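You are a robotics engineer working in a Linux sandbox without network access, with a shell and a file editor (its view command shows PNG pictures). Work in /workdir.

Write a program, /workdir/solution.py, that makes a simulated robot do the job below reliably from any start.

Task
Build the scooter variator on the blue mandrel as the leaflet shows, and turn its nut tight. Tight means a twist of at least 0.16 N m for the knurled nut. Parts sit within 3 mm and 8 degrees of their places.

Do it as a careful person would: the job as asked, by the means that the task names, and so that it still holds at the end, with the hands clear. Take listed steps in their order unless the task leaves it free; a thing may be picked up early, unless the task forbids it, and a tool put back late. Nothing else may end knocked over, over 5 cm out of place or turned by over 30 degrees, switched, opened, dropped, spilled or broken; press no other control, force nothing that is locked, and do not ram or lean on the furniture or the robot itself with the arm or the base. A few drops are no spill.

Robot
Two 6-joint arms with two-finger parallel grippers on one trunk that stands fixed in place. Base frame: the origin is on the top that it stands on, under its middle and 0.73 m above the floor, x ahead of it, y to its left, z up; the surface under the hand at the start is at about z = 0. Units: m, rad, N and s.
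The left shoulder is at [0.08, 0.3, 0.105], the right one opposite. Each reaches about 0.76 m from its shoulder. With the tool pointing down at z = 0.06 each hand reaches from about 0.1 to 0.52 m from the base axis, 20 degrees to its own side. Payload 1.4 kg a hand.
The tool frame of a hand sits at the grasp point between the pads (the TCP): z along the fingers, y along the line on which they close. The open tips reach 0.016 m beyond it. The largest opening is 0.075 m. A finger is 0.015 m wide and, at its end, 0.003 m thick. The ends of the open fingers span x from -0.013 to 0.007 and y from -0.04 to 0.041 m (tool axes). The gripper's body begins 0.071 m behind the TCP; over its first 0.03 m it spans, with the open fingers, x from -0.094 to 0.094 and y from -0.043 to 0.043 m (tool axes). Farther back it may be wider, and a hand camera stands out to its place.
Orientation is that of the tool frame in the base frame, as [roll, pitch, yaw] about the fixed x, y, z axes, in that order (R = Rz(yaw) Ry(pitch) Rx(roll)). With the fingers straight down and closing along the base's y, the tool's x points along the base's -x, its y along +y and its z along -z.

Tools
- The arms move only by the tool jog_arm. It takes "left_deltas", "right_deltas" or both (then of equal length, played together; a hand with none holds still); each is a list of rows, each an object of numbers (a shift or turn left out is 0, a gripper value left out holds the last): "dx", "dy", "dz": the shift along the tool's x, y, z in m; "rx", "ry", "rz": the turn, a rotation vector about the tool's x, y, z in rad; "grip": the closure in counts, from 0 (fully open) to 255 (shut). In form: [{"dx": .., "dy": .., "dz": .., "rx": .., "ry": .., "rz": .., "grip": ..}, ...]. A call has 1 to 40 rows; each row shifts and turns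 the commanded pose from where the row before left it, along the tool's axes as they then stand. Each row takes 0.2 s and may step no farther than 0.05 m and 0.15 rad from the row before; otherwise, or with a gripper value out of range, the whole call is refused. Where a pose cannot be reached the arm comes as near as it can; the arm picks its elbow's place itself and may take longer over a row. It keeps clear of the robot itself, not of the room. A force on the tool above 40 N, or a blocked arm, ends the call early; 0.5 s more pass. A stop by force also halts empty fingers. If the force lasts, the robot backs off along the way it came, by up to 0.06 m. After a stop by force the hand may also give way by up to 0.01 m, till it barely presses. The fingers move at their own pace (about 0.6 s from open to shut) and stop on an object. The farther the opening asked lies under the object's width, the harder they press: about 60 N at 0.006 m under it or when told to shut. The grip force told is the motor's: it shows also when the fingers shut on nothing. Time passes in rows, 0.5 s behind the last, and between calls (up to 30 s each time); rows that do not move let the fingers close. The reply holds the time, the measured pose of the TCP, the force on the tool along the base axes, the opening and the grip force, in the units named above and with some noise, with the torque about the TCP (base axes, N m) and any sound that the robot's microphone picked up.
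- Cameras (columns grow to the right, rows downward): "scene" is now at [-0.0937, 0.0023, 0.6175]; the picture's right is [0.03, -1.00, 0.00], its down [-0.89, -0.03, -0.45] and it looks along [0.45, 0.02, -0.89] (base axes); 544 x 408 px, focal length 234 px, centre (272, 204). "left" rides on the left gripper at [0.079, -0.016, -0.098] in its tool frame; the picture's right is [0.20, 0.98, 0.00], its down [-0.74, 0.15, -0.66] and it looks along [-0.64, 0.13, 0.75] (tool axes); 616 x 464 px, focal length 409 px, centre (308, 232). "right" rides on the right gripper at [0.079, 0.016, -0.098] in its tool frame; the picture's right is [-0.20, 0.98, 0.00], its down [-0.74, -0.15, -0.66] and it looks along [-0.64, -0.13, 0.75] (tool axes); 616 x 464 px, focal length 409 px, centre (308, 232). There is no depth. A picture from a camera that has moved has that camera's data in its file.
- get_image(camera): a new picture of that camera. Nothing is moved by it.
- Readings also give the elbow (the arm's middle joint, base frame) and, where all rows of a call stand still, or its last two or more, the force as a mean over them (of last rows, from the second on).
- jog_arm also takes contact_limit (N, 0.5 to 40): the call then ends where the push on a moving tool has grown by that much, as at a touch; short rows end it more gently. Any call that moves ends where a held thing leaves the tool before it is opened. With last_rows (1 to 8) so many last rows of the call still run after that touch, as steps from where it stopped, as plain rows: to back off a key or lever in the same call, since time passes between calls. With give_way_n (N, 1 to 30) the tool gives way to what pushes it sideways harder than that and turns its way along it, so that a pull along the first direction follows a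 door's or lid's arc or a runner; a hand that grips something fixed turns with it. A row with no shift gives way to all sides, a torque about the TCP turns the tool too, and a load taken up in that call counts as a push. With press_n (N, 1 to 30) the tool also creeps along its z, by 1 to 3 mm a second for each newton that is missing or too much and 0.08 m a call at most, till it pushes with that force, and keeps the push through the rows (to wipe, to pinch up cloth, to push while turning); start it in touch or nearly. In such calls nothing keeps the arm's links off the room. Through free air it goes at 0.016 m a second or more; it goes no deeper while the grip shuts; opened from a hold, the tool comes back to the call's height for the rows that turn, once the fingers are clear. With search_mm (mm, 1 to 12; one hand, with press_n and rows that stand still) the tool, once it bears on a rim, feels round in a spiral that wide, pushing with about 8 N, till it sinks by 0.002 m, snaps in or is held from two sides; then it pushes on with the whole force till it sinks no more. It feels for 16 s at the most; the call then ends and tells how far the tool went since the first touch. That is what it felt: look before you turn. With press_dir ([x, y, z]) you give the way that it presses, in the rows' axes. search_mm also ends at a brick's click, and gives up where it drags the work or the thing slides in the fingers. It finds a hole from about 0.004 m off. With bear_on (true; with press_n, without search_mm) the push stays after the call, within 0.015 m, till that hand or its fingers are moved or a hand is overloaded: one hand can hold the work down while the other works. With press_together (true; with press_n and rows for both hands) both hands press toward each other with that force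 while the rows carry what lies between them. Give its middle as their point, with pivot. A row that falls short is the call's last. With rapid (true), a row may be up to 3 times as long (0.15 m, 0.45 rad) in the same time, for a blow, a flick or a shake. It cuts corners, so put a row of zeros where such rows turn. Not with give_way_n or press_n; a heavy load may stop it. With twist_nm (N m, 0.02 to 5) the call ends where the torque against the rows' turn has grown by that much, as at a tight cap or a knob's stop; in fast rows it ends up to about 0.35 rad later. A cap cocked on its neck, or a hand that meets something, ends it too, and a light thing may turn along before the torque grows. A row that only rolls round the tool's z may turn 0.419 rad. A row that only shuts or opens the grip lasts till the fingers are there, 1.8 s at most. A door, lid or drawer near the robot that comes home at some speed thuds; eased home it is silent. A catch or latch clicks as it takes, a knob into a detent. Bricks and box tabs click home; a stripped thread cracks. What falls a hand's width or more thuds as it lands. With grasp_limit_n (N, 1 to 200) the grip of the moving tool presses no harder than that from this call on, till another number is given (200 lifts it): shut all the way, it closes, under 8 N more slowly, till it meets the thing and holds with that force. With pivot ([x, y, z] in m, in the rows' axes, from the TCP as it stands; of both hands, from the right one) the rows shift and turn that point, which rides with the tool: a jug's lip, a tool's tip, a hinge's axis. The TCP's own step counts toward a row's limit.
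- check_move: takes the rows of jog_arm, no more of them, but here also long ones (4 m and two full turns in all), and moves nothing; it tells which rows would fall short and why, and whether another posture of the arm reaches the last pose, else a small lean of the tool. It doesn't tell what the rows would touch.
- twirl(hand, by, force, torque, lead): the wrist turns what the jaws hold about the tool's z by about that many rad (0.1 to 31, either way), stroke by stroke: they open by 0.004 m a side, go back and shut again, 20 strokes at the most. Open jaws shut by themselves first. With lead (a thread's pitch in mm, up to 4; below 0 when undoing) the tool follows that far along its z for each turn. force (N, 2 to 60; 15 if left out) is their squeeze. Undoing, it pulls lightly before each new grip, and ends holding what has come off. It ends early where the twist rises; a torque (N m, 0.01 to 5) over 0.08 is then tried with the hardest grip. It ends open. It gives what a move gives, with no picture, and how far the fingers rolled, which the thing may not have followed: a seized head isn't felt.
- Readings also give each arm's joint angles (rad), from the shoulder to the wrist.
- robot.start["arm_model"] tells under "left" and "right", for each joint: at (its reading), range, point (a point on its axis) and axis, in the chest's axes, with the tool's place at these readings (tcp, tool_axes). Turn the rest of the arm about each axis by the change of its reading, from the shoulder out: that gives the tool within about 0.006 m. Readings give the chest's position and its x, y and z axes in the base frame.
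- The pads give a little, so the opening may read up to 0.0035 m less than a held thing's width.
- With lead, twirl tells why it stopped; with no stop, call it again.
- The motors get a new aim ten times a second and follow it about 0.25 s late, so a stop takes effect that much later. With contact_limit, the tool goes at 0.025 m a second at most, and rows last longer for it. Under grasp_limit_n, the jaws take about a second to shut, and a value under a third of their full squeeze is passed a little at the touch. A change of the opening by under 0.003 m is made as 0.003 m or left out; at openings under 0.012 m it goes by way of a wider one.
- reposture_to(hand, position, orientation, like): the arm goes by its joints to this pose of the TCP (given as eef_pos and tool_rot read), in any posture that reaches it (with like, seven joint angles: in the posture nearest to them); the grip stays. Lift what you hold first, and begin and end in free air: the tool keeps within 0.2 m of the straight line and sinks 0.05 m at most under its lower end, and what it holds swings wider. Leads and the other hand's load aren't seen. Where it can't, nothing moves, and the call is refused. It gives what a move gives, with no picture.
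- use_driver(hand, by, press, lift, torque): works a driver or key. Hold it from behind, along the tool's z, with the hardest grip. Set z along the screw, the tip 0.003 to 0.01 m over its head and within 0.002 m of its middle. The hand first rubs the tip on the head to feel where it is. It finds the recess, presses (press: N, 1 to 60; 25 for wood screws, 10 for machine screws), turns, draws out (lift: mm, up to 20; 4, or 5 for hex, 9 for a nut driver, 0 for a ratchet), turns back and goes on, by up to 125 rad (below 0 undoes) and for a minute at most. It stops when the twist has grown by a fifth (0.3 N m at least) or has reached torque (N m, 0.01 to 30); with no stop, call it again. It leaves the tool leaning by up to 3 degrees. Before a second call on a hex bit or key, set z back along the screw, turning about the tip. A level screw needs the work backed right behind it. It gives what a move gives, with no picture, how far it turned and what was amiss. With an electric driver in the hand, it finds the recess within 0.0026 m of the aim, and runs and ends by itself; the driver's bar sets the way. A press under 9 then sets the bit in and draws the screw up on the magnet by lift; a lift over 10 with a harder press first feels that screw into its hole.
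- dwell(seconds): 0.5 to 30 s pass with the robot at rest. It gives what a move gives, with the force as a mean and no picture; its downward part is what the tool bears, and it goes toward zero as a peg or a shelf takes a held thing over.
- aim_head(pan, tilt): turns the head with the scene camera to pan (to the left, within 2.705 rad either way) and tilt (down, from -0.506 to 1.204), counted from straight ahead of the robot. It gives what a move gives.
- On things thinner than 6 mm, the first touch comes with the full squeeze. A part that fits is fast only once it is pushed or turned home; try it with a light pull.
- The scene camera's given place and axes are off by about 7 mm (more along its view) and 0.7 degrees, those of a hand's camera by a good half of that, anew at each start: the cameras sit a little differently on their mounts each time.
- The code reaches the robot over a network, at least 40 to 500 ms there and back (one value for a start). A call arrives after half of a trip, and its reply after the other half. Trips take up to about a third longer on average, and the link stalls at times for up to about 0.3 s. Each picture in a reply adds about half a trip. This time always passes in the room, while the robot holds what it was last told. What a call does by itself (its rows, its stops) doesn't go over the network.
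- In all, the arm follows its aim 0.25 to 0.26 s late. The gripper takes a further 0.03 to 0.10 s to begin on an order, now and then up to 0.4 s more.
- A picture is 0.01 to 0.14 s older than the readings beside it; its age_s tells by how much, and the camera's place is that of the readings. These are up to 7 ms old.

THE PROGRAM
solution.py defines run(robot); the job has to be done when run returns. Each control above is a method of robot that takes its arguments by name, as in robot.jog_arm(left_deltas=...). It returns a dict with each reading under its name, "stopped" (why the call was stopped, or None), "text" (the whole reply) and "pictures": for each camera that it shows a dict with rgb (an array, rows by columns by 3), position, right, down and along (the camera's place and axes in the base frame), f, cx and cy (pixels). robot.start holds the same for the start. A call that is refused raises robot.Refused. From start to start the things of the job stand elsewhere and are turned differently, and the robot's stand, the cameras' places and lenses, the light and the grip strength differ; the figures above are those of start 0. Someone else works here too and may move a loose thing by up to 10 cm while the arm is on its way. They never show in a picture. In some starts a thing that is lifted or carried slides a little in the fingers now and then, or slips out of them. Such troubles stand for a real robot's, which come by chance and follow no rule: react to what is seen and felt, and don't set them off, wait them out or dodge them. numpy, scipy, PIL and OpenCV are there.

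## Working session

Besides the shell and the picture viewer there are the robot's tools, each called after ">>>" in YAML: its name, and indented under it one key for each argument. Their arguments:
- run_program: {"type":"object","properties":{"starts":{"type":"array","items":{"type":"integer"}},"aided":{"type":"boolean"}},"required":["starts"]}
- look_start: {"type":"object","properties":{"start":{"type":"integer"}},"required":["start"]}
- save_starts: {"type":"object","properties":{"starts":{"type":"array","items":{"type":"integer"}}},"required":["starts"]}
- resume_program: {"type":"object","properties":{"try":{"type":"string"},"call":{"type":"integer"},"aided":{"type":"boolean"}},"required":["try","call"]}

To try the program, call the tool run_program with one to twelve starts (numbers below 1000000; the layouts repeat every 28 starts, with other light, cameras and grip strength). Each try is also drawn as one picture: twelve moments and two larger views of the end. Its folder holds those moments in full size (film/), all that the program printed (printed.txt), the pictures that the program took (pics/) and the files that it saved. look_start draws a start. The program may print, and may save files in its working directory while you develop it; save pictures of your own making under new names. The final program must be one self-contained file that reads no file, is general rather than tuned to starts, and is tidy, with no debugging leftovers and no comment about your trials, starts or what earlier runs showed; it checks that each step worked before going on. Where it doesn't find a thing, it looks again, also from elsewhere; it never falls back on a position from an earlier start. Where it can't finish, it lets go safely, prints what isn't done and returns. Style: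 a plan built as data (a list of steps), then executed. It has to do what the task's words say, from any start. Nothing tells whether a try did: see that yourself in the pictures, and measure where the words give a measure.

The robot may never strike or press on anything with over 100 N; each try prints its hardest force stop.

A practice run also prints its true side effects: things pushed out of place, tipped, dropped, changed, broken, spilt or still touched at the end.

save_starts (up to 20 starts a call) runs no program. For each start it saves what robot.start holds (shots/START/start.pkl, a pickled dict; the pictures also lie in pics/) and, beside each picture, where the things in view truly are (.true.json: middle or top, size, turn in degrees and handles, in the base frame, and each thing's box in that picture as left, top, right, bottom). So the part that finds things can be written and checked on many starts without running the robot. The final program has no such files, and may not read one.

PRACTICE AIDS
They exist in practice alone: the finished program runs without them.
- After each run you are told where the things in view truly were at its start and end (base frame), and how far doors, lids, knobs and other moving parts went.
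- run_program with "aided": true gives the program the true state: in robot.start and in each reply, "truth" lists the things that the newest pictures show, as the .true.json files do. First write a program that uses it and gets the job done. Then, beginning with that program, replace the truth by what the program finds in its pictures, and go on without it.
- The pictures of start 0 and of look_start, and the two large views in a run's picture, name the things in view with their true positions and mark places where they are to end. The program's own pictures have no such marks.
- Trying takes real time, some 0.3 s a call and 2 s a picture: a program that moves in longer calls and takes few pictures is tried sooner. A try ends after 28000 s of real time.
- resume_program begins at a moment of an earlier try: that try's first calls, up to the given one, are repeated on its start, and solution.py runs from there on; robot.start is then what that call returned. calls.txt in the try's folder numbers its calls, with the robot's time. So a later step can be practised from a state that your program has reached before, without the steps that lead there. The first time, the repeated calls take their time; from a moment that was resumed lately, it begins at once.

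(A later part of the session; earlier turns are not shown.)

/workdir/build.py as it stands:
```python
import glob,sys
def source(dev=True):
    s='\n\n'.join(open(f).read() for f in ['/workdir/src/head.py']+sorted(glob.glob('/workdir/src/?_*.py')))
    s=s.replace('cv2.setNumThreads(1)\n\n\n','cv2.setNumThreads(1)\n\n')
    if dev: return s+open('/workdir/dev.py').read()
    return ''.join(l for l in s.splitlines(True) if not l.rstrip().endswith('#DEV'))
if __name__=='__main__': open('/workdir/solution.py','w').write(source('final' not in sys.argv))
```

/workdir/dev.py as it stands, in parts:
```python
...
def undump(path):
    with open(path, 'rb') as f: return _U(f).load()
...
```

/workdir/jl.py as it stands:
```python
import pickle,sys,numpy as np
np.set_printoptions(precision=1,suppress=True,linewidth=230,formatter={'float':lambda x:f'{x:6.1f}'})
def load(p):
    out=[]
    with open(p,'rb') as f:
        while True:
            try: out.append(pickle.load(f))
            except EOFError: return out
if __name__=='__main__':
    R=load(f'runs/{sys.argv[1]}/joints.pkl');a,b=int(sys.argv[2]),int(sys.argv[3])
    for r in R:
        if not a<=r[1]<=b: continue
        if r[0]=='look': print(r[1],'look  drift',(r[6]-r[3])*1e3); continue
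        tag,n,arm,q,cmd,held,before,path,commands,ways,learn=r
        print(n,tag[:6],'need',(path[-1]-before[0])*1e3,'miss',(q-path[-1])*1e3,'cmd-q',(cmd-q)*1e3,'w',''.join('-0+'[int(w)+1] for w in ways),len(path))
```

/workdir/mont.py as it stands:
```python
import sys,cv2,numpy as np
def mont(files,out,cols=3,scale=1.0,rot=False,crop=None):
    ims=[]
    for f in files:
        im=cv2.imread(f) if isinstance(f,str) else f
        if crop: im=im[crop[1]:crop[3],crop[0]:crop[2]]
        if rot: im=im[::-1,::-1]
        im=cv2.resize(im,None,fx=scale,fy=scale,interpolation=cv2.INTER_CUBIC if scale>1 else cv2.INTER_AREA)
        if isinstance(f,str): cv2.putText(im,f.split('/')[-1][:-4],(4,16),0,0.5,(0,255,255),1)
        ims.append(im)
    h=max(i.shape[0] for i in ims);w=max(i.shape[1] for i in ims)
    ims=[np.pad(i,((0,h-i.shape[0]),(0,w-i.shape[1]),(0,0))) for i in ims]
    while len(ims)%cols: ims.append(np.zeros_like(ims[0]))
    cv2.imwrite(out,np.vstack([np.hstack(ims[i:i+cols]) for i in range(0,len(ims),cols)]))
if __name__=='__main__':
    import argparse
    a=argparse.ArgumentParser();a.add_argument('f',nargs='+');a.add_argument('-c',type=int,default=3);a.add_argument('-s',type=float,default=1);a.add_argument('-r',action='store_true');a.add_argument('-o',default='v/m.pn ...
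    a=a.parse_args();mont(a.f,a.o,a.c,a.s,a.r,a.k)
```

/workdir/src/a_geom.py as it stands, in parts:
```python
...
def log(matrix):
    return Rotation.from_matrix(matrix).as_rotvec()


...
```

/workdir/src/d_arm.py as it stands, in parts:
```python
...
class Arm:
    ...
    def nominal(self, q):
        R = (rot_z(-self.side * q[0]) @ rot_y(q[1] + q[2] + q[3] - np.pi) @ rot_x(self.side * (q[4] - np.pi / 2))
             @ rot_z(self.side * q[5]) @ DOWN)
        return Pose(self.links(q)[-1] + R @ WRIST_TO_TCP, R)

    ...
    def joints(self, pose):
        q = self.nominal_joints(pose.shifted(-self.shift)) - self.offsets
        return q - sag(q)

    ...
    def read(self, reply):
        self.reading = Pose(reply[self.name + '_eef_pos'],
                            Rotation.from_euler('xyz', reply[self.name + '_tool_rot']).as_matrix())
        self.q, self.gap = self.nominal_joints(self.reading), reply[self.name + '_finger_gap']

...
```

```bash
cd /workdir; cat src/b_shape.py src/g_fit.py src/h_bench.py src/i_survey.py
```

```text
class Shape:
    """A solid that lies between a lower and an upper height map, with its sharp edges.

    It is built from turned profiles and prisms that are given in mm; it works in m.
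    """

    CELL = 0.25

    def __init__(self, reach):
        self.reach = reach
        self.grid = np.arange(-reach, reach + self.CELL, self.CELL, dtype=np.float32)
        self.low = np.full((len(self.grid),) * 2, 1e3, np.float32)
        self.high = -self.low
        self.points, self.tangents = np.zeros((0, 3)), np.zeros((0, 3))
        self.flanks = []
        self.spacing = max(0.9, reach / 25)

    def _fill(self, inside, low, high):
        kernel = np.ones((3, 3))
        self.low = np.minimum(self.low, cv2.dilate(np.float32(np.where(inside, low, 1e3)), kernel))
        self.high = np.maximum(self.high, cv2.erode(np.float32(np.where(inside, high, -1e3)), kernel))

    def _edge(self, points, tangents):
        self.points = np.r_[self.points, points * MM]
        self.tangents = np.r_[self.tangents, unit(tangents) + 0 * points]

    def _line(self, a, b):
        a, b = np.array(a, float), np.array(b, float)
        count = max(1, round(norm(b - a) / self.spacing))
        self._edge(a + (b - a) * ((np.arange(count) + 0.5) / count)[:, None], b - a)

    def circle(self, radius, z):
        x, y = ring(radius, max(30, round(2 * np.pi * radius / self.spacing))).T
        self._edge(np.c_[x, y, z + 0 * x], np.c_[-y, x, 0 * x])
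        return self

    def turned(self, *profile):
        """Adds a solid of revolution; the profile lists (radius, lower z, upper z) from the inside out."""
        radius, low, high = np.array(profile, float).T
        r = np.hypot(self.grid[:, None], self.grid)
        self._fill((r >= radius[0]) & (r <= radius[-1]), np.interp(r, radius, low), np.interp(r, radius, high))
        for z, outward in ((low, -1), (high, 1)):
            steps = np.c_[np.diff(radius), np.diff(z)]
            slope = np.r_[outward * np.pi / 2, bearing(steps), -outward * np.pi / 2]
            moves = np.r_[True, norm(steps) > 0, True]
            for k in np.flatnonzero(moves[:-1]):
                following = slope[k + 1 + np.argmax(moves[k + 1:])]
                if radius[k] > 0 and abs(following - slope[k]) > 0.4:
                    self.circle(radius[k], z[k])
            self.flanks += [(radius[k], z[k], z[k + 1]) for k in range(len(steps))
                            if steps[k, 0] == 0 and outward * steps[k, 1] < 0]
        self.flanks.append((radius[-1], low[-1], high[-1]))
        return self

    def prism(self, outline, low, high, turns=1, first=0.0):
        """Adds copies round the z axis of an upright prism; its faces may slope (one height per corner)."""
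        outline = np.array(outline, float)
        low, high = low + 0 * outline[:, 0], high + 0 * outline[:, 0]
        for turn in range(turns):
            xy = outline @ rot_z(first + 2 * np.pi * turn / turns)[:2, :2].T
            inside = np.zeros(self.low.shape, np.uint8)
            cv2.fillPoly(inside, [np.round((xy[:, ::-1] + self.reach) / self.CELL * 16).astype(np.int32)], 1, shift=4)
            planes = np.linalg.lstsq(np.c_[xy, np.ones(len(xy))], np.c_[low, high], rcond=None)[0].T
            self._fill(inside, *(a * self.grid[:, None] + b * self.grid + c for a, b, c in planes))
            for k in range(len(xy)):
                for z in (low, high):
                    self._line([*xy[k - 1], z[k - 1]], [*xy[k], z[k]])
                if angle_between(xy[k - 1] - xy[k - 2], xy[k] - xy[k - 1]) > 0.5:
                    self._line([*xy[k - 1], low[k - 1]], [*xy[k - 1], high[k - 1]])
        return self

    def done(self):
        """Derives the solid's size, its middle, a hull round it and points all over its skin."""
        self.radius, self.height = norm(self.points[:, :2]).max(), self.points[:, 2].max()
        self.middle = self.height / 2 * UP
        self.hull = Hull(drum(self.radius / MM, (0, self.height / MM)))
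        every = max(6, self.reach // 4)
        z = np.arange(0.5, self.height / MM, every * self.CELL)
        solid = (self.low[::every, ::every, None] < z) & (z < self.high[::every, ::every, None])
        i, j, k = np.nonzero(solid & ~ndimage.binary_erosion(solid))
        self.skin = np.r_[self.points, np.c_[self.grid[i * every], self.grid[j * every], z[k]] * MM]
        return self

    def contains(self, points):
        mm = points / MM
        cell = np.clip(((mm[..., :2] + self.reach) / self.CELL + 0.5).astype(int), 0, len(self.grid) - 1)
        i, j = cell[..., 0], cell[..., 1]
        return (mm[..., 2] > self.low[i, j] + 0.3) & (mm[..., 2] < self.high[i, j] - 0.3)

    def hides(self, points, eye):
        """Tells which points this solid hides from the eye; all in its own frame."""
        hidden = self.hull.hides(points, eye, 0.0)
        points = points[hidden]
        rays = unit(eye - points)
        size = np.hypot(self.radius, self.height / 2)
        nearest = ((self.middle - points) * rays).sum(1)
        begin = np.maximum(nearest - size, 0.8 * MM)
        along = begin[:, None] + (nearest + size - begin)[:, None] * np.linspace(0, 1, 64) ** 1.5
        hidden[hidden] = self.contains(points[:, None] + along[..., None] * rays[:, None]).any(1)
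        return hidden

    def outline(self, eye):
        """The edge points and tangents that are seen from the eye, with the silhouettes of round flanks."""
        points, tangents = [self.points], [self.tangents]
        for radius, a, b in self.flanks:
            if norm(eye[:2]) > 1.3 * radius * MM and abs(b - a) > 2:
                z = np.arange(min(a, b) + 0.7, max(a, b) - 0.3, self.spacing)
                for side in (-1, 1):
                    at = bearing(eye) + side * np.arccos(radius * MM / norm(eye[:2]))
                    points.append(np.c_[radius * np.cos(at) + 0 * z, radius * np.sin(at) + 0 * z, z] * MM)
                    tangents.append(np.tile(UP, (len(z), 1)))
        points, tangents = np.concatenate(points), np.concatenate(tangents)
        seen = ~self.hides(points, eye)
        return points[seen], tangents[seen]


def box(x0, x1, half_width):
    return [(x0, -half_width), (x1, -half_width), (x1, half_width), (x0, half_width)]


def slotted(x0, x1, half_width, slot_from, half_slot):
    return [(x0, -half_width), (x1, -half_width), (x1, -half_slot), (slot_from, -half_slot),
            (slot_from, half_slot), (x1, half_slot), (x1, half_width), (x0, half_width)]


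def notched_disc(radius, notch_from, half_notch):
    outline = []
    for k in range(3):
        arc = np.linspace(np.arcsin(half_notch / radius), 2 * np.pi / 3 - np.arcsin(half_notch / radius), 20)
        corners = [(notch_from, -half_notch), (notch_from, half_notch), *(radius * np.c_[np.cos(arc), np.sin(arc)])]
        outline += list(np.array(corners) @ rot_z(2 * np.pi * k / 3)[:2, :2].T)
    return outline
# ---------------------------------------------------------------- fitting shapes to pictures

def freedom(shift, turn, axes=np.eye(3)):
    """How far a pose may be off along (mm) and about (degrees) these axes, as the columns of a matrix of twists."""
    return np.kron(np.eye(2), axes) * np.r_[np.multiply(shift, MM), np.multiply(turn, DEG)]


def nudge_about(pose, twist, pivot):
    return Pose(pivot).nudged(twist) @ pose.shifted(-pivot)


def visible_edges(shape, pose, view, screens, margin=0.7 * MM):
    """The shape's edge points and tangents, in its own frame, that the view shows past the screens (shape, pose)."""
    points, tangents = shape.outline(pose.inv()(view.camera.p))
    seen = view.shows(pose(points), margin)
    for screen, place in screens:
        seen[seen] = ~screen.hides(place.inv()(pose(points[seen])), place.inv()(view.camera.p))
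    seen &= norm(np.cross(tangents, unit(points - pose.inv()(view.camera.p)))) > 0.2
    return points[seen], tangents[seen]


def in_picture(view, pose, points, tangents):
    pixels = view.project(pose(points))
    return pixels, unit((view.project(pose(points + 1e-4 * tangents)) - pixels)[:, ::-1] * [1e3, -1e3])


def screens_before(shape, pose, view, screens):
    """Those of the screens that may hide something of the shape."""
    middle, size = pose(shape.middle), shape.radius + shape.height / 2
    return [(screen, place) for screen, place in screens
            if screen.hull.hides(place.inv()([middle]), place.inv()(view.camera.p), size)[0]]


def search(shape, poses, views, reach, screens=(), axes=np.eye(3)[:2]):
    """Shifts each pose along two axes, within reach, to where its edges fit best; gives (score, pose), best first."""
    step = max(reach / 9, 0.6 * MM)
    shifts = np.mgrid[-reach:reach + step / 2:step, -reach:reach + step / 2:step].reshape(2, -1).T @ axes
    sums, counts = np.zeros((len(poses), len(shifts))), np.zeros(len(poses))
    middle = poses[0](shape.middle)
    for view in views:
        moves = view.project(middle + shifts) - view.project(middle)
        edges = Edges(view, np.concatenate([pose(shape.hull.corners) for pose in poses]), abs(moves).max() + 6)
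        field = edges.softened(max(0.5, 0.45 * step * view.f / norm(middle - view.camera.p)))
        near = screens_before(shape, poses[0], view, screens)
        for k, pose in enumerate(poses):
            points, tangents = visible_edges(shape, pose, view, near, min(reach / 2, 2 * MM))
            every = len(points) // 200 + 1
            if len(points):
                pixels, normals = in_picture(view, pose, points[::every], tangents[::every])
                sums[k] += every * edges.sample(field, pixels[:, None] + moves, normals)[0].sum(0)
                counts[k] += len(points)
    scores = sums / (counts + 0.3 * counts.max() + 1)[:, None]
    return sorted(((row.max(), pose.shifted(shifts[row.argmax()])) for row, pose in zip(scores, poses)),
                  key=lambda found: -found[0])


Fit = namedtuple('Fit', 'pose score count')


def fit(shape, pose, views, free, screens=(), reaches=(4, 3, 2, 2, 1.5, 1.5), guess=None):
    """Moves the pose, as far as it is free, till the shape's edges lie on those in the pictures.

    With several views, each may also be a little off by itself. The guess, if given, is the middle of the freedom.
    """
    pivot, guess = (guess or pose)(shape.middle), guess or pose
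    values = np.zeros(6 + 2 * len(views))
    values[:6] = np.linalg.lstsq(free, pose.shifted(-pivot) @ Pose(guess.inv()(pivot)) - Pose(R=guess.R), 1e-6)[0]
    edges = [Edges(view, pose(shape.hull.corners), 20) for view in views]
    near = [screens_before(shape, pose, view, screens) for view in views]
    slack = 1.2 * (len(views) > 1)
    for turn, reach in enumerate(reaches):
        if turn % 3 == 0:
            seen = [visible_edges(shape, pose, view, screens) for view, screens in zip(views, near)]
        matrix, vector, qualities = np.eye(len(values)), -values, []
        for k, (view, (points, tangents)) in enumerate(zip(views, seen)):
            if len(points):
                own = np.r_[:6, 6 + 2 * k, 7 + 2 * k]
                pixels, normals = in_picture(view, pose, points, tangents)
                miss, quality = edges[k].nearest(pixels + slack * values[own[6:]], normals, reach)
                local = (pose(points) - view.camera.p) @ view.camera.R
                pull = np.c_[normals, -(normals * local[:, :2]).sum(1) / local[:, 2]] * view.f / local[:, 2:]
                pull = pull @ view.camera.R.T
                slopes = np.c_[np.c_[pull, np.cross(pose(points) - pose(shape.middle), pull)] @ free, slack * normals]
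                weighted = slopes.T * quality / (1 + (2 * miss / reach) ** 2)
                matrix[np.ix_(own, own)] += weighted @ slopes
                vector[own] += weighted @ miss
                qualities.append(quality)
        values = values + np.linalg.solve(matrix, vector)
        pose = nudge_about(guess, free @ values[:6], pivot)
    qualities = np.concatenate([[], *qualities])
    return Fit(pose, qualities.sum() / (len(qualities) + 10), len(qualities))
# ---------------------------------------------------------------- the bench

def column(foot, top, radius):
    return np.array([[x + centre[0], y + centre[1], centre[2]]
                     for centre in np.linspace(foot, top, int(norm(np.subtract(top, foot)) / 0.012) + 2)
                     for x, y in ring(radius, int(radius / 0.002))])


ROBOT_BODY = np.concatenate([column((0.007, 0, 0.004), (0.007, 0, 0.012), 0.056), column((0.007, 0, 0), (-0.16, 0, 0.6), 0.032),
                   *(column((0.06, y, 0), (0.06, y, 0.14), 0.05) for y in (0.3, -0.3)),
                   *(column((0.06, y - 0.07, 0.004), (0.06, y + 0.07, 0.004), 0.04) for y in (0.3, -0.3))])
LYING = freedom((8, 8, 1), (0, 0, 15))
PLAIN = 0.38


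def ring_mean(image, inner, outer):
    distance = norm(np.dstack(np.indices((2 * int(outer) + 1,) * 2)) - int(outer))
    kernel = np.float32((distance >= inner) & (distance <= outer))
    return cv2.filter2D(image, -1, kernel / kernel.sum())


def colour_spots(kind, views, grid):
    """Places where a patch of the kind's size and colour has bare bench round it, the plainest first."""
    height = kind.heights[0] + min(0.8 * kind.shape.height, 25 * MM)
    sums = np.zeros((3, *grid.shape), np.float32)
    for view in views:
        weight = (1 + ((grid.xy - view.camera.p[:2]) ** 2).sum(-1) / (view.camera.p[2] - height) ** 2) ** -3
        clear = np.float32(view.clear_pixels())
        for total, image in zip(sums, (*view.colours(kind.colour, 'bench'), 1)):
            total += weight * view.from_above(clear * image, grid, height)
    (colour, bare), radius = sums[:2] / (sums[2] + 0.02), kind.shape.radius / grid.cell
    around = 1.2 * radius + 2, 1.2 * radius + 7
    strength = (ring_mean(colour, 0, radius) - 0.5 * ring_mean(colour, *around)) * ring_mean(bare, *around)
    peaks = (strength > 0.06) & (strength == ndimage.maximum_filter(strength, int(1.2 * radius)))
    return grid.xy[peaks][np.argsort(-strength[peaks])]


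def best_views(views, shape, pose, count):
    """The steepest and nearest of the views that show the shape."""
    worth = [view.shows(pose(shape.hull.corners)).mean() ** 2 * (view.camera.p - pose.p)[2]
             / norm(view.camera.p - pose.p) ** 2 for view in views]
    return [views[k] for k in np.argsort(worth)[::-1][:count] if worth[k] > 0.3 * max(worth)]


def colour_share(kind, pose, views):
    """How much of what is seen of the part's upper half has the kind's colour."""
    skin = kind.shape.skin[::len(kind.shape.skin) // 300 + 1]
    skin = skin[pose(skin)[:, 2] > pose.p[2] + 0.4 * min(kind.shape.height, 25 * MM) * pose.R[2, 2]]
    tints = [view.tint_at(pose(skin[~kind.shape.hides(skin, pose.inv()(view.camera.p))])) - view.bench_tint
             for view in views]
    return COLOURS[kind.colour](*np.concatenate(tints).T).sum() / (sum(map(len, tints)) + 5)


class Group:
    """Several shapes that are fitted as one."""

    def __init__(self, members):
        self.members = members
        self.hull = Hull(*(pose(shape.hull.corners) / MM for shape, pose in members))
        self.radius, self.height = norm(self.hull.corners[:, :2]).max(), self.hull.corners[:, 2].max()
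        self.middle = 0.8 * self.height * UP

    def outline(self, eye):
        edges = []
        for shape, pose in self.members:
            points, tangents = shape.outline(pose.inv()(eye))
            seen = np.ones(len(points), bool)
            for other, place in self.members:
                if place is not pose:
                    seen[seen] = ~other.hides(place.inv()(pose(points[seen])), place.inv()(eye))
            edges.append((pose(points[seen]), tangents[seen] @ pose.R.T))
        return map(np.concatenate, zip(*edges))


class Bench:
    """What is known of the bench: the parts and their rests, and points on whatever else stands there."""

    def __init__(self):
        self.parts, self.clutter, self.ground = [], ROBOT_BODY, np.zeros((0, 2))

    def all(self, kind, fitted=None):
        return [part for part in self.parts if part.kind is kind and fitted in (None, part.fitted)]

    def screens(self, *without):
        return [(part.kind.shape, part.pose) for part in self.parts if part not in without]

    def obstacles(self, *without):
        return np.concatenate([self.clutter] + [pose(shape.skin) for shape, pose in self.screens(*without)])

    def examine(self, kind, xy, views, attitudes, reach, ignored=None):
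        """Fits a part of this kind near the place; the score tells how well its edges and its colour agree."""
        stances = kind.stances(attitudes, xy, kind.heights)
        views, screens = best_views(views, kind.shape, stances[0], 5), self.screens(ignored)
        if not views:
            return Fit(stances[0], 0.0, 0)
        rough = search(kind.shape, stances, views[:3], reach, screens)
        fits = [fit(kind.shape, pose, views, LYING, screens) for _, pose in rough[:3]]
        best = max(fits, key=lambda found: found.score)
        return best._replace(score=best.score * fade(colour_share(kind, best.pose, views), -0.1, 0.35))

    def is_vacant(self, kind, pose, ignored=None):
        return all(norm((pose(kind.shape.middle) - part.middle)[:2]) > 0.7 * (kind.shape.radius + part.kind.shape.radius)
                   for part in self.parts if part is not ignored and part.kind in KIT and kind in KIT)

    def find(self, kind, views, grid, count, attitudes, ignored=None):
        """Fits of the kind on the grid, apart from the parts that are known; the search ends at so many plain ones."""
        spots = [xy for xy in colour_spots(kind, views, grid)
                 if self.is_vacant(kind, kind.resting(attitudes[0], xy), ignored)]
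        fits = []
        for xy in spots[:count + 11]:
            fits.append(self.examine(kind, xy, views, attitudes, 4 * MM + kind.shape.radius / 3.5, ignored))
            if len({tuple((found.pose.p / 0.02).round()) for found in fits if found.score > PLAIN}) >= count:
                break
        return [found for found in fits if self.is_vacant(kind, found.pose, ignored)]

    def missing(self):
        return {kind: count - len(self.all(kind)) for kind, count in KIT.items() if count > len(self.all(kind))}

    def take_stock(self, views, grid, rare=False):
        """Adds the missing parts that the views show, the large ones first; gives the places that remain doubtful."""
        doubtful = []
        for large in (True, False):
            fits = [(found, kind) for kind, count in self.missing().items() if kind.large == large
                    for found in self.find(kind, views, grid, count, kind.usual + kind.rare * rare)]
            for found, kind in sorted(fits, key=lambda pair: -pair[0].score):
                note('stock', kind.name, found.pose.p * 1e3, round(found.score, 2), kind in self.missing() and self.is_vacant(kind, found.pose)) if found.score > .25 else 0  #DEV
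                if kind in self.missing() and self.is_vacant(kind, found.pose):
                    if found.score > PLAIN:
                        self.parts.append(Part(kind, found.pose))
                    else:
                        doubtful.append(found.pose.p)
        return doubtful

    def matched_parts(self, views):
        """Matches for the calibration: the rays to the parts' middles, whose heights are known."""
        rows = []
        for part in self.parts:
            shape, screens, rays = part.kind.shape, self.screens(part), []
            pose = part.kind.resting(part.pose.R, part.middle[:2], part.support())
            for view in best_views(views, shape, pose, 9):
                start = search(shape, [pose], [view], 8 * MM, screens)[0][1]
                found = fit(shape, start, [view], freedom((8, 8, 0), (0, 0, 5)), screens)
                if found.score > 0.45 and view.shows(pose(shape.points)).mean() > 0.7:
                    rays.append((views.index(view), unit(view.camera.inv()(found.pose(shape.middle)))))
            rows += [[i, j, *a, *b, 3, pose(shape.middle)[2]] for (i, a), (j, b) in itertools.combinations(rays, 2)]
        return np.reshape(rows, (-1, 10))

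    def refit(self, views):
        for part in self.parts:
            found = self.examine(part.kind, part.middle[:2], views, part.kind.usual, 5 * MM, part)
            part.pose = found.pose if found.score > PLAIN else part.pose

    def add_rests(self, views, grid):
        racks = [found for found in self.find(RACK, views, grid, 1, RACK.usual) if found.score > 0.3]
        self.parts += [Part(RACK, found.pose) for found in racks[-1:]]
        for kind, rest in ((FIXED_PULLEY, PULLEY_REST), (SHIM, SHIM_REST)):
            for part in self.all(kind):
                if part.support() > 0:
                    stances = rest.stances(rest.usual, part.middle[:2], [0])
                    seen = best_views(views, rest.shape, stances[0], 4)
                    start = search(rest.shape, stances, seen, 0.6 * MM, self.screens())[0][1]
                    self.parts.append(Part(rest, fit(rest.shape, start, seen, freedom((0.3, 0.3, 0), (0, 0, 8)),
                                                     self.screens()).pose))

    def map_clutter(self, views, grid):
        """Finds what else stands there: it is the space through which no view shows the bare bench or a known part."""
        levels = np.arange(5 * MM, 0.3, 7 * MM)
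        free, ground = np.zeros((len(levels), *grid.shape), bool), np.zeros(grid.shape, np.uint8)
        for view in views:
            bare = np.uint8(view.colours('bench')[0] > 0.4)
            ground |= view.from_above(cv2.erode(bare, np.ones((15, 15))) * view.clear_pixels(), grid, 0.0) > 0
            for shape, pose in self.screens():
                corners = pose(shape.points + 4 * MM * unit(shape.points - shape.middle))
                if view.camera.inv()(corners)[:, 2].min() > 0.05:
                    cv2.fillConvexPoly(bare, cv2.convexHull(view.project(corners).astype(np.int32)), 1)
            bare = cv2.morphologyEx(bare, cv2.MORPH_CLOSE, np.ones((5, 5))) * view.clear_pixels()
            _, labels, sizes, _ = cv2.connectedComponentsWithStats(bare)
            bare = bare * np.float32(sizes[labels, -1] > 6000)
            for level, height in zip(free, levels):
                level |= view.from_above(bare, grid, height) * (height < view.camera.p[2] - 0.03) > 0.9
        to_bare = ndimage.distance_transform_edt(~free[0]) * grid.cell
        self.ground = grid.xy[cv2.erode(cv2.morphologyEx(ground, cv2.MORPH_CLOSE, np.ones((9, 9))), np.ones((15, 15))) > 0]
        ground = cv2.erode(cv2.fillConvexPoly(ground, cv2.convexHull(cv2.findNonZero(ground)), 1), np.ones((7, 7)))
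        solid = np.cumprod(~free, 0) & (levels[:, None, None] < 0.07 + 2.7 * to_bare)
        solid &= (ground | (grid.xy[..., 0] > 0.48)) & (grid.xy[..., 0] > 0.11)
        level, i, j = np.nonzero(solid & ~ndimage.binary_erosion(solid, border_value=1))
        self.clutter = np.r_[ROBOT_BODY, np.c_[grid.xy[i, j], levels[level] + 3 * MM]]
# ---------------------------------------------------------------- the survey

def unknown_bench(middle):
    """Obstacle points that cover whatever may stand on the bench, for moves before it has been seen."""
    x, y = np.mgrid[-0.1:0.8:0.025, -0.9:0.9:0.025].reshape(2, -1)
    return np.r_[ROBOT_BODY, np.c_[x, y, np.maximum(np.interp(x, (0.45, 0.55), (0.15, 0.3)),
                                                    np.interp(middle - y, (0.38, 0.46), (0.15, 0.24)))]]


def bench_tint(views, middle):
    x, y = np.mgrid[0.12:0.42:0.005, -0.25:0.25:0.005].reshape(2, -1)
    return np.median(np.concatenate([view.tint_at(np.c_[x, y + middle, 0 * x]) for view in views]), 0)


def safe_view(arm, target, options, obstacles):
    """The joint readings for the first safe one of these views (distance, heading, tilt, roll) with a free sight."""
    around = obstacles[norm((obstacles - target)[:, :2]) > 60 * MM]
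    for distance, *angles in options:
        q = arm.viewpoint(target, distance, *np.multiply(angles, DEG))
        if arm.leeway(q) > 0.03 and arm.clearance(q, 0.0, obstacles) > 20 * MM:
            if angles[1] < 46 or distance_to_line(around, target, arm.pose(q)(arm.mount.p)) > 20 * MM:
                return q
    return None


def steep_view(arm, target, roll, obstacles):
    """The steepest safe view of a place on the bench, with the camera rolled to about this side."""
    options = sorted(itertools.product((0.35, 0.42, 0.3), range(-135, 181, 45), range(0, 46, 9), range(-150, 151, 20)),
                     key=lambda option: 200 * abs(option[0] - 0.35) + option[2] + 0.1 * abs(option[3] - roll))
    return safe_view(arm, target, [(height / np.cos(tilt * DEG), heading, tilt, turn)
                                   for height, heading, tilt, turn in options], obstacles)


def flat_view(arm, target, obstacles):
    """A close and safe view of a place from the side."""
    options = itertools.product((60, 54, 48), (0.2, 0.25, 0.3), sorted(range(-100, 101, 20), key=abs), (0, 30, -30, 60, -60))
    return safe_view(arm, target, [(distance, heading, tilt, heading + roll) for tilt, distance, heading, roll in options],
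                     obstacles)


def survey_stops(arm, middle, obstacles):
    """Steep views of the arm's share of the bench, and slanted ones that bring every joint into play."""
    targets = [np.array([x, y, 0]) for x in (0.08, 0.24, 0.39, 0.53) for y in middle + np.linspace(-0.33, 0.3, 5)]
    targets = [p for p in targets if 0.12 < norm(p - arm.base) < 0.6 and p[1] * arm.side > -0.16]
    stops = [steep_view(arm, p, 100 * (-1) ** k, obstacles) for k, p in enumerate(targets)]
    if targets:
        heading = bearing(np.mean(targets, 0) - arm.base)
        for radius, lean, swing, tip, roll in ((0.2, 15, 0, 0, 0), (0.3, 30, -20, -25, 10), (0.3, 30, 20, 25, -10),
                                               (0.33, 55, -15, 10, 75), (0.33, 55, 15, -10, -75), (0.2, 20, 0, 30, 50)):
            q = arm.posture(heading, radius, 0.23, lean * DEG) + np.array([swing, 0, 0, 0, tip, roll]) * DEG
            if arm.leeway(q) > 0.03 and arm.clearance(q, 0.0, obstacles) > 20 * MM:
                stops.append(q)
    return [q for q in stops if q is not None]


def tour(arm, stops, obstacles):
    """Pictures from those of the stops that the arm gets to."""
    views = []
    while stops:
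        try:
            arm.travel(stops.pop(int(np.argmin([abs(q - arm.q).max() for q in stops]))), obstacles)
            views.append(arm.look())
        except Trouble as trouble:
            print(f'A view is left out: {trouble}.')
    return views


def mandrel_side(pictures):
    """The y of the bluest round patch that the head's pictures show on the bench; None if there is none."""
    views = [View(picture) for picture in pictures]
    for view in views:
        view.bench_tint = bench_tint(views, 0.05)
    spots = colour_spots(MANDREL, views, Grid((0.12, -0.5), (0.4, 1.15), 4 * MM))
    return spots[0][1] if len(spots) else None
```

```bash
cd /workdir; cat > t30.py <<'E'
exec(open('off.py').read())
from jl import load
np.set_printoptions(precision=2,formatter={'float':lambda x:f'{x:7.2f}'})
for k in (2,13,11,17,22,9):
    arm=undump(f'cache/{k}.pkl')[0][0]
    R=[r for r in load(f'runs/013_start{k}/joints.pkl') if r[0]=='look' and r[2]=='left']
    T=[arm.nominal(r[3]) for r in R];C=[arm.nominal(r[6])@arm.given_mount for r in R]
    A=np.concatenate([np.c_[t.R,np.eye(3)] for t in T]);b=np.concatenate([c.p-t.p for c,t in zip(C,T)])
    x=np.linalg.lstsq(A,b,rcond=None)[0];res=(A@x-b).reshape(-1,3)
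    x0=np.linalg.lstsq(A[:,:3],b,rcond=None)[0];res0=(A[:,:3]@x0-b).reshape(-1,3)
    print(k,len(R),'mount',x[:3]*1e3,'base',x[3:]*1e3,'rms',res.std(0)*1e3,'fixed only',res0.std(0)*1e3,'max',abs(res).max()*1e3)
    d=np.array([log(t.R.T@c.R@arm.given_mount.R.T) for c,t in zip(C,T)])
    print('   rot in tool',d.mean(0)*1e3,d.std(0)*1e3)
    A=np.concatenate([np.c_[np.eye(3),t.R.T] for t in T]);x=np.linalg.lstsq(A,d.ravel(),rcond=None)[0];print('   rot fit',x*1e3,(A@x-d.ravel()).std()*1e3)
E
timeout 200 python t30.py
```

```text
2 16 mount [  78.56  -16.25  -97.87] base [   2.11    0.13    0.70] rms [   0.09    0.25    0.15] fixed only [   0.53    0.90    0.45] max 0.5940133987550359
   rot in tool [   1.33    1.84   -0.88] [   1.03    0.73    0.82]
   rot fit [   1.73    0.98   -1.01    0.45   -1.30   -0.43] 0.6044304267373031
13 18 mount [  78.43  -16.37  -98.93] base [  -0.66   -1.35   -0.49] rms [   0.19    0.13    0.13] fixed only [   0.57    0.47    0.13] max 0.44008625702902926
   rot in tool [  -0.19    0.61   -0.13] [   0.79    0.78    0.54]
   rot fit [   0.68    1.20    4.42   -0.72   -0.93    4.57] 0.5911115014561251
11 27 mount [  78.64  -16.27  -97.94] base [   2.29    0.16    0.75] rms [   0.15    0.14    0.17] fixed only [   0.53    0.29    0.17] max 0.3815492583948005
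   rot in tool [  -1.65   -1.10    0.57] [   0.98    1.25    0.74]
   rot fit [  -1.52   -1.32    1.17   -1.01    1.02    0.73] 0.5522532196494134
17 93 mount [  78.57  -16.28  -97.88] base [  -1.29    1.03    0.56] rms [   0.17    0.16    0.17] fixed only [   0.45    0.45    0.23] max 0.7201205319254667
   rot in tool [  -0.36    0.55   -0.98] [   0.95    0.91    0.65]
   rot fit [   0.05    0.51   -0.70    0.84    0.27    0.43] 0.690055367972555
22 88 mount [  78.58  -16.30  -97.99] base [  -1.45    0.52    0.40] rms [   0.17    0.16    0.17] fixed only [   0.50    0.52    0.29] max 0.5343024991718986
   rot in tool [   2.08   -0.50   -0.51] [   0.86    0.90    0.63]
   rot fit [   1.71   -1.34   -0.83    0.75    0.96   -0.50] 0.6212512359979232
9 17 mount [  78.73  -16.29  -98.07] base [  -1.70    0.37    0.47] rms [   0.19    0.14    0.20] fixed only [   0.38    0.44    0.26] max 0.5240572469519394
   rot in tool [  -2.52    2.13   -0.23] [   1.79    1.93    0.72]
   rot fit [  -3.28    1.09    0.38   -2.85   -0.36   -0.14] 0.6351241713659705
```

```bash
cd /workdir; ls runs/013_start2/pics/*png | tail -14; sed -n 10,20p runs/013_start2/texts.txt | cut -c1-200; python mont.py $(ls runs/013_start2/pics/*left.png | tail -7 | head -1) $(ls runs/013_start11/pics/*left.png | sed -n 10p) $(ls runs/013_start5/pics/*left.png | sed -n 6,7p) -c 2 -s 1 -r
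```

```text
runs/013_start2/pics/028_left.png
runs/013_start2/pics/031_left.png
runs/013_start2/pics/040_left.png
runs/013_start2/pics/049_left.png
runs/013_start2/pics/062_left.png
runs/013_start2/pics/069_left.png
runs/013_start2/pics/073_left.png
runs/013_start2/pics/075_left.png
runs/013_start2/pics/077_left.png
runs/013_start2/pics/080_left.png
runs/013_start2/pics/082_left.png
runs/013_start2/pics/085_left.png
runs/013_start2/pics/087_left.png
runs/013_start2/pics/090_left.png
10 14.9 jog_arm  []
11 14.9 check_move every row is in reach []
12 18.2 jog_arm  []
13 18.2 get_image taken []
14 19.8 jog_arm  []
15 19.8 check_move every row is in reach []
16 25.3 jog_arm  []
17 26.9 jog_arm  []
18 26.9 get_image taken []
19 27.8 jog_arm  []
20 27.8 check_move every row is in reach []
```

View /workdir/v/m.png

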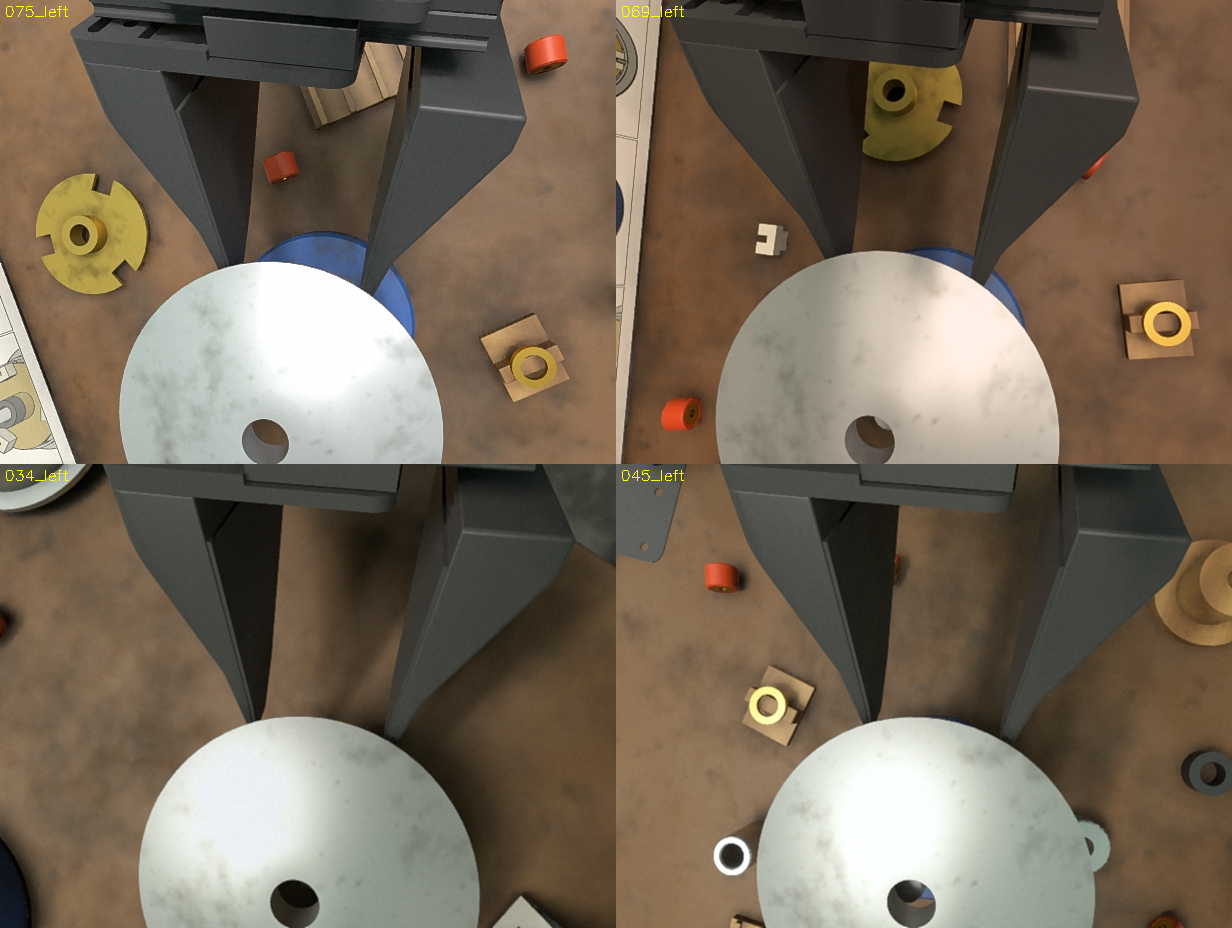

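```bash
cd /workdir; grep -H "left the tool\|thud\|sound" runs/01[0-3]*/texts.txt | grep -v "\[\]$" | cut -c1-260 | head -20; echo; grep -H "left the tool" runs/01[0-3]*/texts.txt | cut -c1-200; echo; grep -v "truth\|lower" runs/013_start9/notes.txt | cut -c1-170 | tail -32; sed -n '/^9[0-9] /p;/^1[0-9][0-9] /p' runs/013_start9/texts.txt | tail -12 | cut -c1-200
```

```text
[41 80] aim [-0.8 -5.6  3.6] 1.1
[48 91] hold fixed pulley 0.73 162 [ 0.  -0.   0.   0.  -0.1  0. ]
[48 91] aim [2.4 0.3 1.9] 0.7
[55 102] hold fixed pulley 0.72 163 [-0.1 -0.   0.1  0.  -0.2  0. ]
[55 102] aim [ 2.3 -1.1  3. ] 0.7
[58 106] hold fixed pulley 0.73 163 [-0.1 -0.   0.1 -0.1 -0.1 -0. ]
[58 106] aim [ 1.6 -0.9  2.4] 0.5
[65 117] hold fixed pulley 0.74 164 [-0.1 -0.   0.1 -0.  -0.2 -0. ]
[65 117] aim [3.5 0.7 0.2] 0.3
[78 138] stack  0.67 193 [-0.5  0.2 -1.2 -0.1  0.4 -0. ]
[78 138] seated fixed pulley 0.77 174 [ 0.4  0.4  0.4 -0.4 -0.   0. ]
[79 141] ===== 2 put on the shim
[79 141] plan shim 0 0.53 0.003 [ 0.3 -0.4  2.5  0.7  1.7  0.5] [0.5 0.1 1.9 0.8 1.7 0.5]
[89 160] part shim 0.76 336 [ 2.6  0.8  0.2  0.1  0.1 -0. ]
[95 170] part shim 0.76 338 [-0.   0.1 -0.2  0.  -0.1 -0. ]
[96 171] at grip [-1.   1.  -0.3  2.5  0.7  2.2]
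[96 171] at grip [-1.   1.  -0.3  2.5  0.7  2.2]
[97 173] gap 22.2 24.0
[99 175] hold shim 0.68 240 [ 0.1  0.4  0.1  1.5  0.4 -0.5]
[103 180] hold shim 0.65 239 [ 0.1  0.  -0.1  0.   0.2 -0. ]
[103 180] stack  0.61 239 [ 0.6  0.4  0.1 -0.1  0.   0. ]
[103 180] aim [ 0.4 -0.1 -0.1] 0.5
[114 198] stack  0.62 348 [ 1.2  0.7  0.5 -0.2  0.5 -0. ]
[114 198] seated shim 0.74 254 [ 0.7 -0.1 -0.9  0.  -0.2  0. ]
[115 200] ===== 3 put on the boss
[115 200] plan boss 0 0.01 0.0 [0.8 0.6 1.4 0.8 1.6 0. ] [ 0.5  0.1  1.9  0.8  1.5 -0. ]
[125 217] part boss 0.59 349 [ 1.3 -2.   0.2 -1.  -0.4 -0. ]
[126 220] at grip [ 0.2 -1.6 -1.5 -1.2 -2.6 -1.4]
[126 220] at grip [ 0.2 -1.6 -1.5 -1.2 -2.6 -1.4]
[127 221] gap 23.1 24.0
[129 223] hold boss 0.53 266 [ 0.9  0.2  0.6  0.4 -0.4 -0.1]
[131 226] cpu 9 real 262 MB 130
120 210.2 jog_arm  []
121 212.0 jog_arm  []
122 213.8 jog_arm  []
123 215.6 jog_arm  []
124 217.3 jog_arm  []
125 217.3 get_image taken []
126 219.7 jog_arm  []
127 220.8 jog_arm  []
128 223.2 jog_arm  []
129 223.2 get_image taken []
130 223.2 check_move every row is in reach []
131 226.5 jog_arm  []
```

```bash
cd /workdir; cat > t31.py <<'E'
exec(open('off.py').read())
from jl import load
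np.set_printoptions(precision=1,formatter={'float':lambda x:f'{x:7.1f}'})
arm=undump('cache/2.pkl')[0][0]
rows=[]
for d in glob.glob('runs/013_*'):
    for r in load(d+'/joints.pkl'):
        if r[0] in('settle','travel') and r[2]=='left': rows.append(r)
def torques(q,at):
    t=arm.nominal(q);p=t(at)
    return np.array([(arm.nominal(q+1e-5*e)(at)-p)[2]/1e-5 for e in np.eye(6)])
AT={'fixed pulley':[-.035,0,.045]}
for held in (False,'fixed pulley','shim','boss','sliding pulley','roller','nut'):
    S=[r for r in rows if r[5]==held]
    print(held,len(S))
    for j in range(6):
        s=[r for r in S if r[9][j]!=0]
        if len(s)<5: continue
        y=np.array([(r[4]-r[3])[j] for r in s]);w=np.array([r[9][j] for r in s])
        g=np.array([torques(r[3],np.array(AT.get(held,[0,0,.01 if held else -.1])))[j] for r in s])
        A=np.c_[w,g] if j else np.c_[w,1+0*w];x=np.linalg.lstsq(A,y,rcond=None)[0]
        print('   J',j+1,len(s),'up',np.array([y[w>0].mean(),y[w>0].std()])*1e3,'down',np.array([y[w<0].mean(),y[w<0].std()])*1e3,'fit',x*1e3,'res',round((A@x-y).std()*1e3,1),'g',np.array([g.mean(),g.std()])*1e3)
E
timeout 200 python t31.py 2>&1 | grep -v Warn | grep -v "ret\b\|arrmean\|_var\|_methods"
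```

```text
  print('   J',j+1,len(s),'up',np.array([y[w>0].mean(),y[w>0].std()])*1e3,'down',np.array([y[w<0].mean(),y[w<0].std()])*1e3,'fit',x*1e3,'res',round((A@x-y).std()*1e3,1),'g',np.array([g.mean(),g.std()])*1e3)
False 242
   J 1 148 up [    7.2     9.2] down [   -6.6     7.7] fit [    6.9     0.3] res 9.0 g [    0.0     0.0]
   J 2 217 up [   11.1    22.1] down [  -25.6    10.6] fit [   17.4    14.8] res 19.2 g [ -283.9    98.5]
   J 3 217 up [   19.3    14.6] down [  -19.6     7.0] fit [   19.2    -1.1] res 13.8 g [ -235.4    29.1]
   J 4 217 up [   20.7     5.2] down [  -26.1    11.8] fit [   25.7    30.7] res 11.3 g [    4.5    24.9]
   J 5 149 up [   17.4    10.2] down [  -15.2     7.7] fit [   16.8     8.2] res 9.6 g [  -10.7    35.6]
   J 6 152 up [   12.8     9.9] down [  -12.3     3.4] fit [   12.3   836.0] res 9.0 g [    1.0     1.4]
fixed pulley 98
   J 1 71 up [    8.1     3.1] down [  -10.2     0.0] fit [    9.1    -1.1] res 3.1 g [    0.0     0.0]
   J 2 92 up [    9.4     5.4] down [    nan     nan] fit [   -3.8   -56.4] res 4.9 g [ -233.1    39.0]
   J 3 92 up [    9.8     4.3] down [  -27.1     4.3] fit [   18.0    31.6] res 4.4 g [ -255.9    25.4]
   J 4 92 up [   12.6     3.7] down [  -25.9    11.6] fit [   20.8   372.9] res 6.8 g [  -13.4    25.1]
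   J 5 75 up [   12.3    44.1] down [  -18.7    30.1] fit [   14.4   293.5] res 10.0 g [  -10.2   144.5]
   J 6 71 up [   14.7     4.5] down [   -7.2     3.6] fit [   14.9  3015.7] res 4.5 g [   -0.2     0.3]
shim 25
   J 1 24 up [   10.3     3.6] down [   -7.8     0.0] fit [    9.0     1.3] res 3.6 g [    0.0     0.0]
   J 2 16 up [   -5.3    45.1] down [  -94.7    40.7] fit [   48.1   147.0] res 44.7 g [ -309.3    27.8]
   J 3 16 up [   82.8    40.7] down [    0.9    42.7] fit [   42.3  -152.5] res 42.3 g [ -262.6     9.0]
   J 4 16 up [    7.5    29.8] down [  -68.8    27.4] fit [   51.8   605.2] res 33.8 g [  -12.6     9.3]
   J 5 24 up [    7.7     6.3] down [  -14.9     0.6] fit [    8.4   836.5] res 4.6 g [   -0.7     5.1]
   J 6 24 up [   -2.0    12.3] down [  -10.0     1.4] fit [   -0.7  1265.5] res 12.1 g [   -0.2     0.3]
boss 17
   J 1 11 up [    3.8     1.4] down [   -9.1     0.6] fit [    6.4    -2.7] res 1.3 g [    0.0     0.0]
   J 2 14 up [   17.5     6.3] down [  -31.3     3.7] fit [   24.5    19.1] res 4.2 g [ -350.7    38.5]
   J 3 14 up [    9.9     7.3] down [  -25.2     9.9] fit [   17.3    25.5] res 7.9 g [ -285.6     9.5]
   J 4 14 up [   19.4     5.3] down [  -28.5     3.8] fit [   23.7   114.6] res 4.2 g [  -39.2     7.7]
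   J 5 11 up [   15.2     2.1] down [  -13.7     1.5] fit [   14.5  -219.7] res 1.8 g [   -4.0     2.1]
   J 6 11 up [   12.6     2.3] down [    nan     nan] fit [   15.2 -2194.6] res 2.1 g [    1.2     0.4]
sliding pulley 19
   J 1 11 up [    3.5     1.9] down [    nan     nan] fit [    1.8     1.8] res 1.9 g [    0.0     0.0]
   J 2 15 up [   12.8     2.1] down [  -38.5     3.4] fit [   25.5    37.3] res 2.7 g [ -349.8    29.0]
   J 3 15 up [   -0.4     6.2] down [  -44.3     5.0] fit [   22.3    72.9] res 5.5 g [ -312.3    13.2]
   J 4 15 up [    nan     nan] down [  -39.8     9.5] fit [   -4.3   690.5] res 4.2 g [  -64.0    12.4]
   J 5 11 up [   15.5     2.4] down [  -11.0     0.0] fit [   13.9  -413.4] res 2.3 g [   -4.1     1.3]
   J 6 11 up [   11.9     2.1] down [  -12.9     0.0] fit [   12.4  -422.5] res 2.0 g [    1.2     0.2]
roller 202
   J 1 145 up [    2.6     2.6] down [   -9.6     2.9] fit [    6.1    -3.5] res 2.6 g [    0.0     0.0]
   J 2 141 up [   20.2     4.3] down [  -28.0     2.8] fit [   21.7     4.2] res 4.5 g [ -344.3    38.5]
   J 3 141 up [   10.0     6.6] down [  -27.7     4.3] fit [   19.2    32.8] res 6.2 g [ -282.9    38.0]
   J 4 142 up [   23.6     5.5] down [  -20.6     5.7] fit [   18.8    60.1] res 5.2 g [  -31.3    38.4]
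   J 5 145 up [   14.5     2.6] down [  -13.6     1.7] fit [   13.8   -33.8] res 2.5 g [  -21.6    16.4]
   J 6 146 up [   11.5     3.4] down [   -6.5     0.0] fit [   11.4   144.1] res 3.4 g [    0.5     0.8]
nut 14
   J 1 6 up [    6.3     0.9] down [   -8.0     0.0] fit [    7.2    -0.8] res 0.8 g [    0.0     0.0]
   J 2 12 up [   11.6     0.0] down [  -26.8     2.5] fit [   19.2    24.8] res 2.4 g [ -308.0     1.1]
   J 3 12 up [   17.0     4.6] down [  -21.9     0.0] fit [   19.5     9.8] res 4.4 g [ -249.0     0.7]
   J 4 12 up [   21.1     0.0] down [  -22.6     3.3] fit [   22.6  1013.8] res 3.1 g [    0.1     0.7]
   J 5 6 up [   20.2     1.9] down [  -15.5     0.0] fit [   18.0   313.5] res 1.7 g [    7.0     1.1]
   J 6 6 up [   12.8     1.1] down [  -18.0     0.0] fit [   13.5  6563.3] res 1.1 g [   -0.1     0.2]
```

```bash
cd /workdir; ls -t v | head -40; ls *.py *.md 2>/dev/null | tr '\n' ' '; python - <<'E'
import json
for t in json.load(open('shots/0/pics/000_scene.true.json'))['things']: print({k:v for k,v in t.items() if k not in('box',)})
E
```

```text
m.png
h11.png
h27.png
h23.png
h9.png
h22.png
h8.png
h17.png
h5.png
h15.png
h2.png
h13.png
h0.png
n.png
c.png
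b.png
a.png
ba.py base0.py base1.py build.py cal0.py calib_dev.py col.py dev.py ed.py explore6.py fit1.py g1.py g2.py g3.py g4.py g5.py g6.py geo.py jl.py k_job_old.py kin.py mk.py mont.py off.py pics.py prof.py solution.py t1.py t10.py t11.py t12.py t13.py t14.py t15.py t16.py t17.py t18.py t19.py t2.py t20.py t21.py t22.py t23.py t24.py t25.py t26.py t3.py t30.py t31.py t4.py t5.py t6.py t7.py t8.py t9.py x1.py x2.py z_survey.py {'name': 'blue mandrel', 'centre': [0.275, 0.045, 0.065], 'size': [0.11, 0.11, 0.13], 'yaw': -90.0, 'tilt': 0, 'foot_top_z': [0.0, 0.13]}
{'name': 'finned fixed pulley', 'centre': [0.402, 0.12, 0.036], 'size': [0.108, 0.108, 0.021], 'yaw': -93.0, 'tilt': 0, 'foot_top_z': [0.025, 0.046]}
{'name': 'brass shim', 'centre': [0.25, 0.141, 0.017], 'size': [0.024, 0.024, 0.004], 'yaw': -88.0, 'tilt': 0, 'foot_top_z': [0.015, 0.019]}
{'name': 'steel boss', 'centre': [0.347, 0.294, 0.017], 'size': [0.024, 0.024, 0.034], 'yaw': -45.0, 'tilt': 0, 'foot_top_z': [0.0, 0.034]}
{'name': 'sliding pulley', 'centre': [0.237, 0.26, 0.024], 'size': [0.108, 0.108, 0.047], 'yaw': -3.0, 'tilt': 0, 'foot_top_z': [0.0, 0.047]}
{'name': 'orange roller', 'centre': [0.42, -0.02, 0.01], 'size': [0.02, 0.015, 0.02], 'yaw': 79.0, 'tilt': 0, 'foot_top_z': [0.0, 0.02]}
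{'name': 'orange roller', 'centre': [0.016, -0.137, 0.01], 'size': [0.02, 0.015, 0.02], 'yaw': 27.0, 'tilt': 0, 'foot_top_z': [0.0, 0.02]}
{'name': 'orange roller', 'centre': [0.27, -0.094, 0.01], 'size': [0.02, 0.015, 0.02], 'yaw': 146.0, 'tilt': 0, 'foot_top_z': [0.0, 0.02]}
{'name': 'orange roller', 'centre': [0.076, -0.026, 0.01], 'size': [0.02, 0.015, 0.02], 'yaw': 45.0, 'tilt': 0, 'foot_top_z': [0.0, 0.02]}
{'name': 'orange roller', 'centre': [0.117, -0.163, 0.01], 'size': [0.02, 0.015, 0.02], 'yaw': 153.0, 'tilt': 0, 'foot_top_z': [0.0, 0.02]}
{'name': 'orange roller', 'centre': [0.281, -0.038, 0.01], 'size': [0.02, 0.015, 0.02], 'yaw': 26.0, 'tilt': 0, 'foot_top_z': [0.0, 0.02]}
{'name': 'gold ramp plate', 'centre': [0.359, -0.176, 0.009], 'size': [0.083, 0.082, 0.018], 'yaw': 114.0, 'tilt': 0, 'foot_top_z': [0.0, 0.018]}
{'name': 'white slide', 'centre': [0.361, 0.0, 0.009], 'size': [0.012, 0.019, 0.017], 'yaw': 108.0, 'tilt': 0, 'foot_top_z': [0.0, 0.017]}
{'name': 'white slide', 'centre': [0.116, -0.116, 0.009], 'size': [0.012, 0.019, 0.017], 'yaw': -112.0, 'tilt': 0, 'foot_top_z': [0.0, 0.017]}
{'name': 'white slide', 'centre': [0.448, 0.03, 0.009], 'size': [0.012, 0.019, 0.017], 'yaw': -6.0, 'tilt': 0, 'foot_top_z': [0.0, 0.017]}
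{'name': 'dark spacer', 'centre': [0.153, -0.017, 0.005], 'size': [0.026, 0.026, 0.01], 'yaw': 89.0, 'tilt': 0, 'foot_top_z': [0.0, 0.01]}
```

```bash
cd /workdir; ls runs/008_start0/pics/*left.png | wc -l; python mont.py $(ls runs/008_start5/pics/*left.png | sed -n 3,22p) -c 5 -s 0.45 -r
```

```text
18
```

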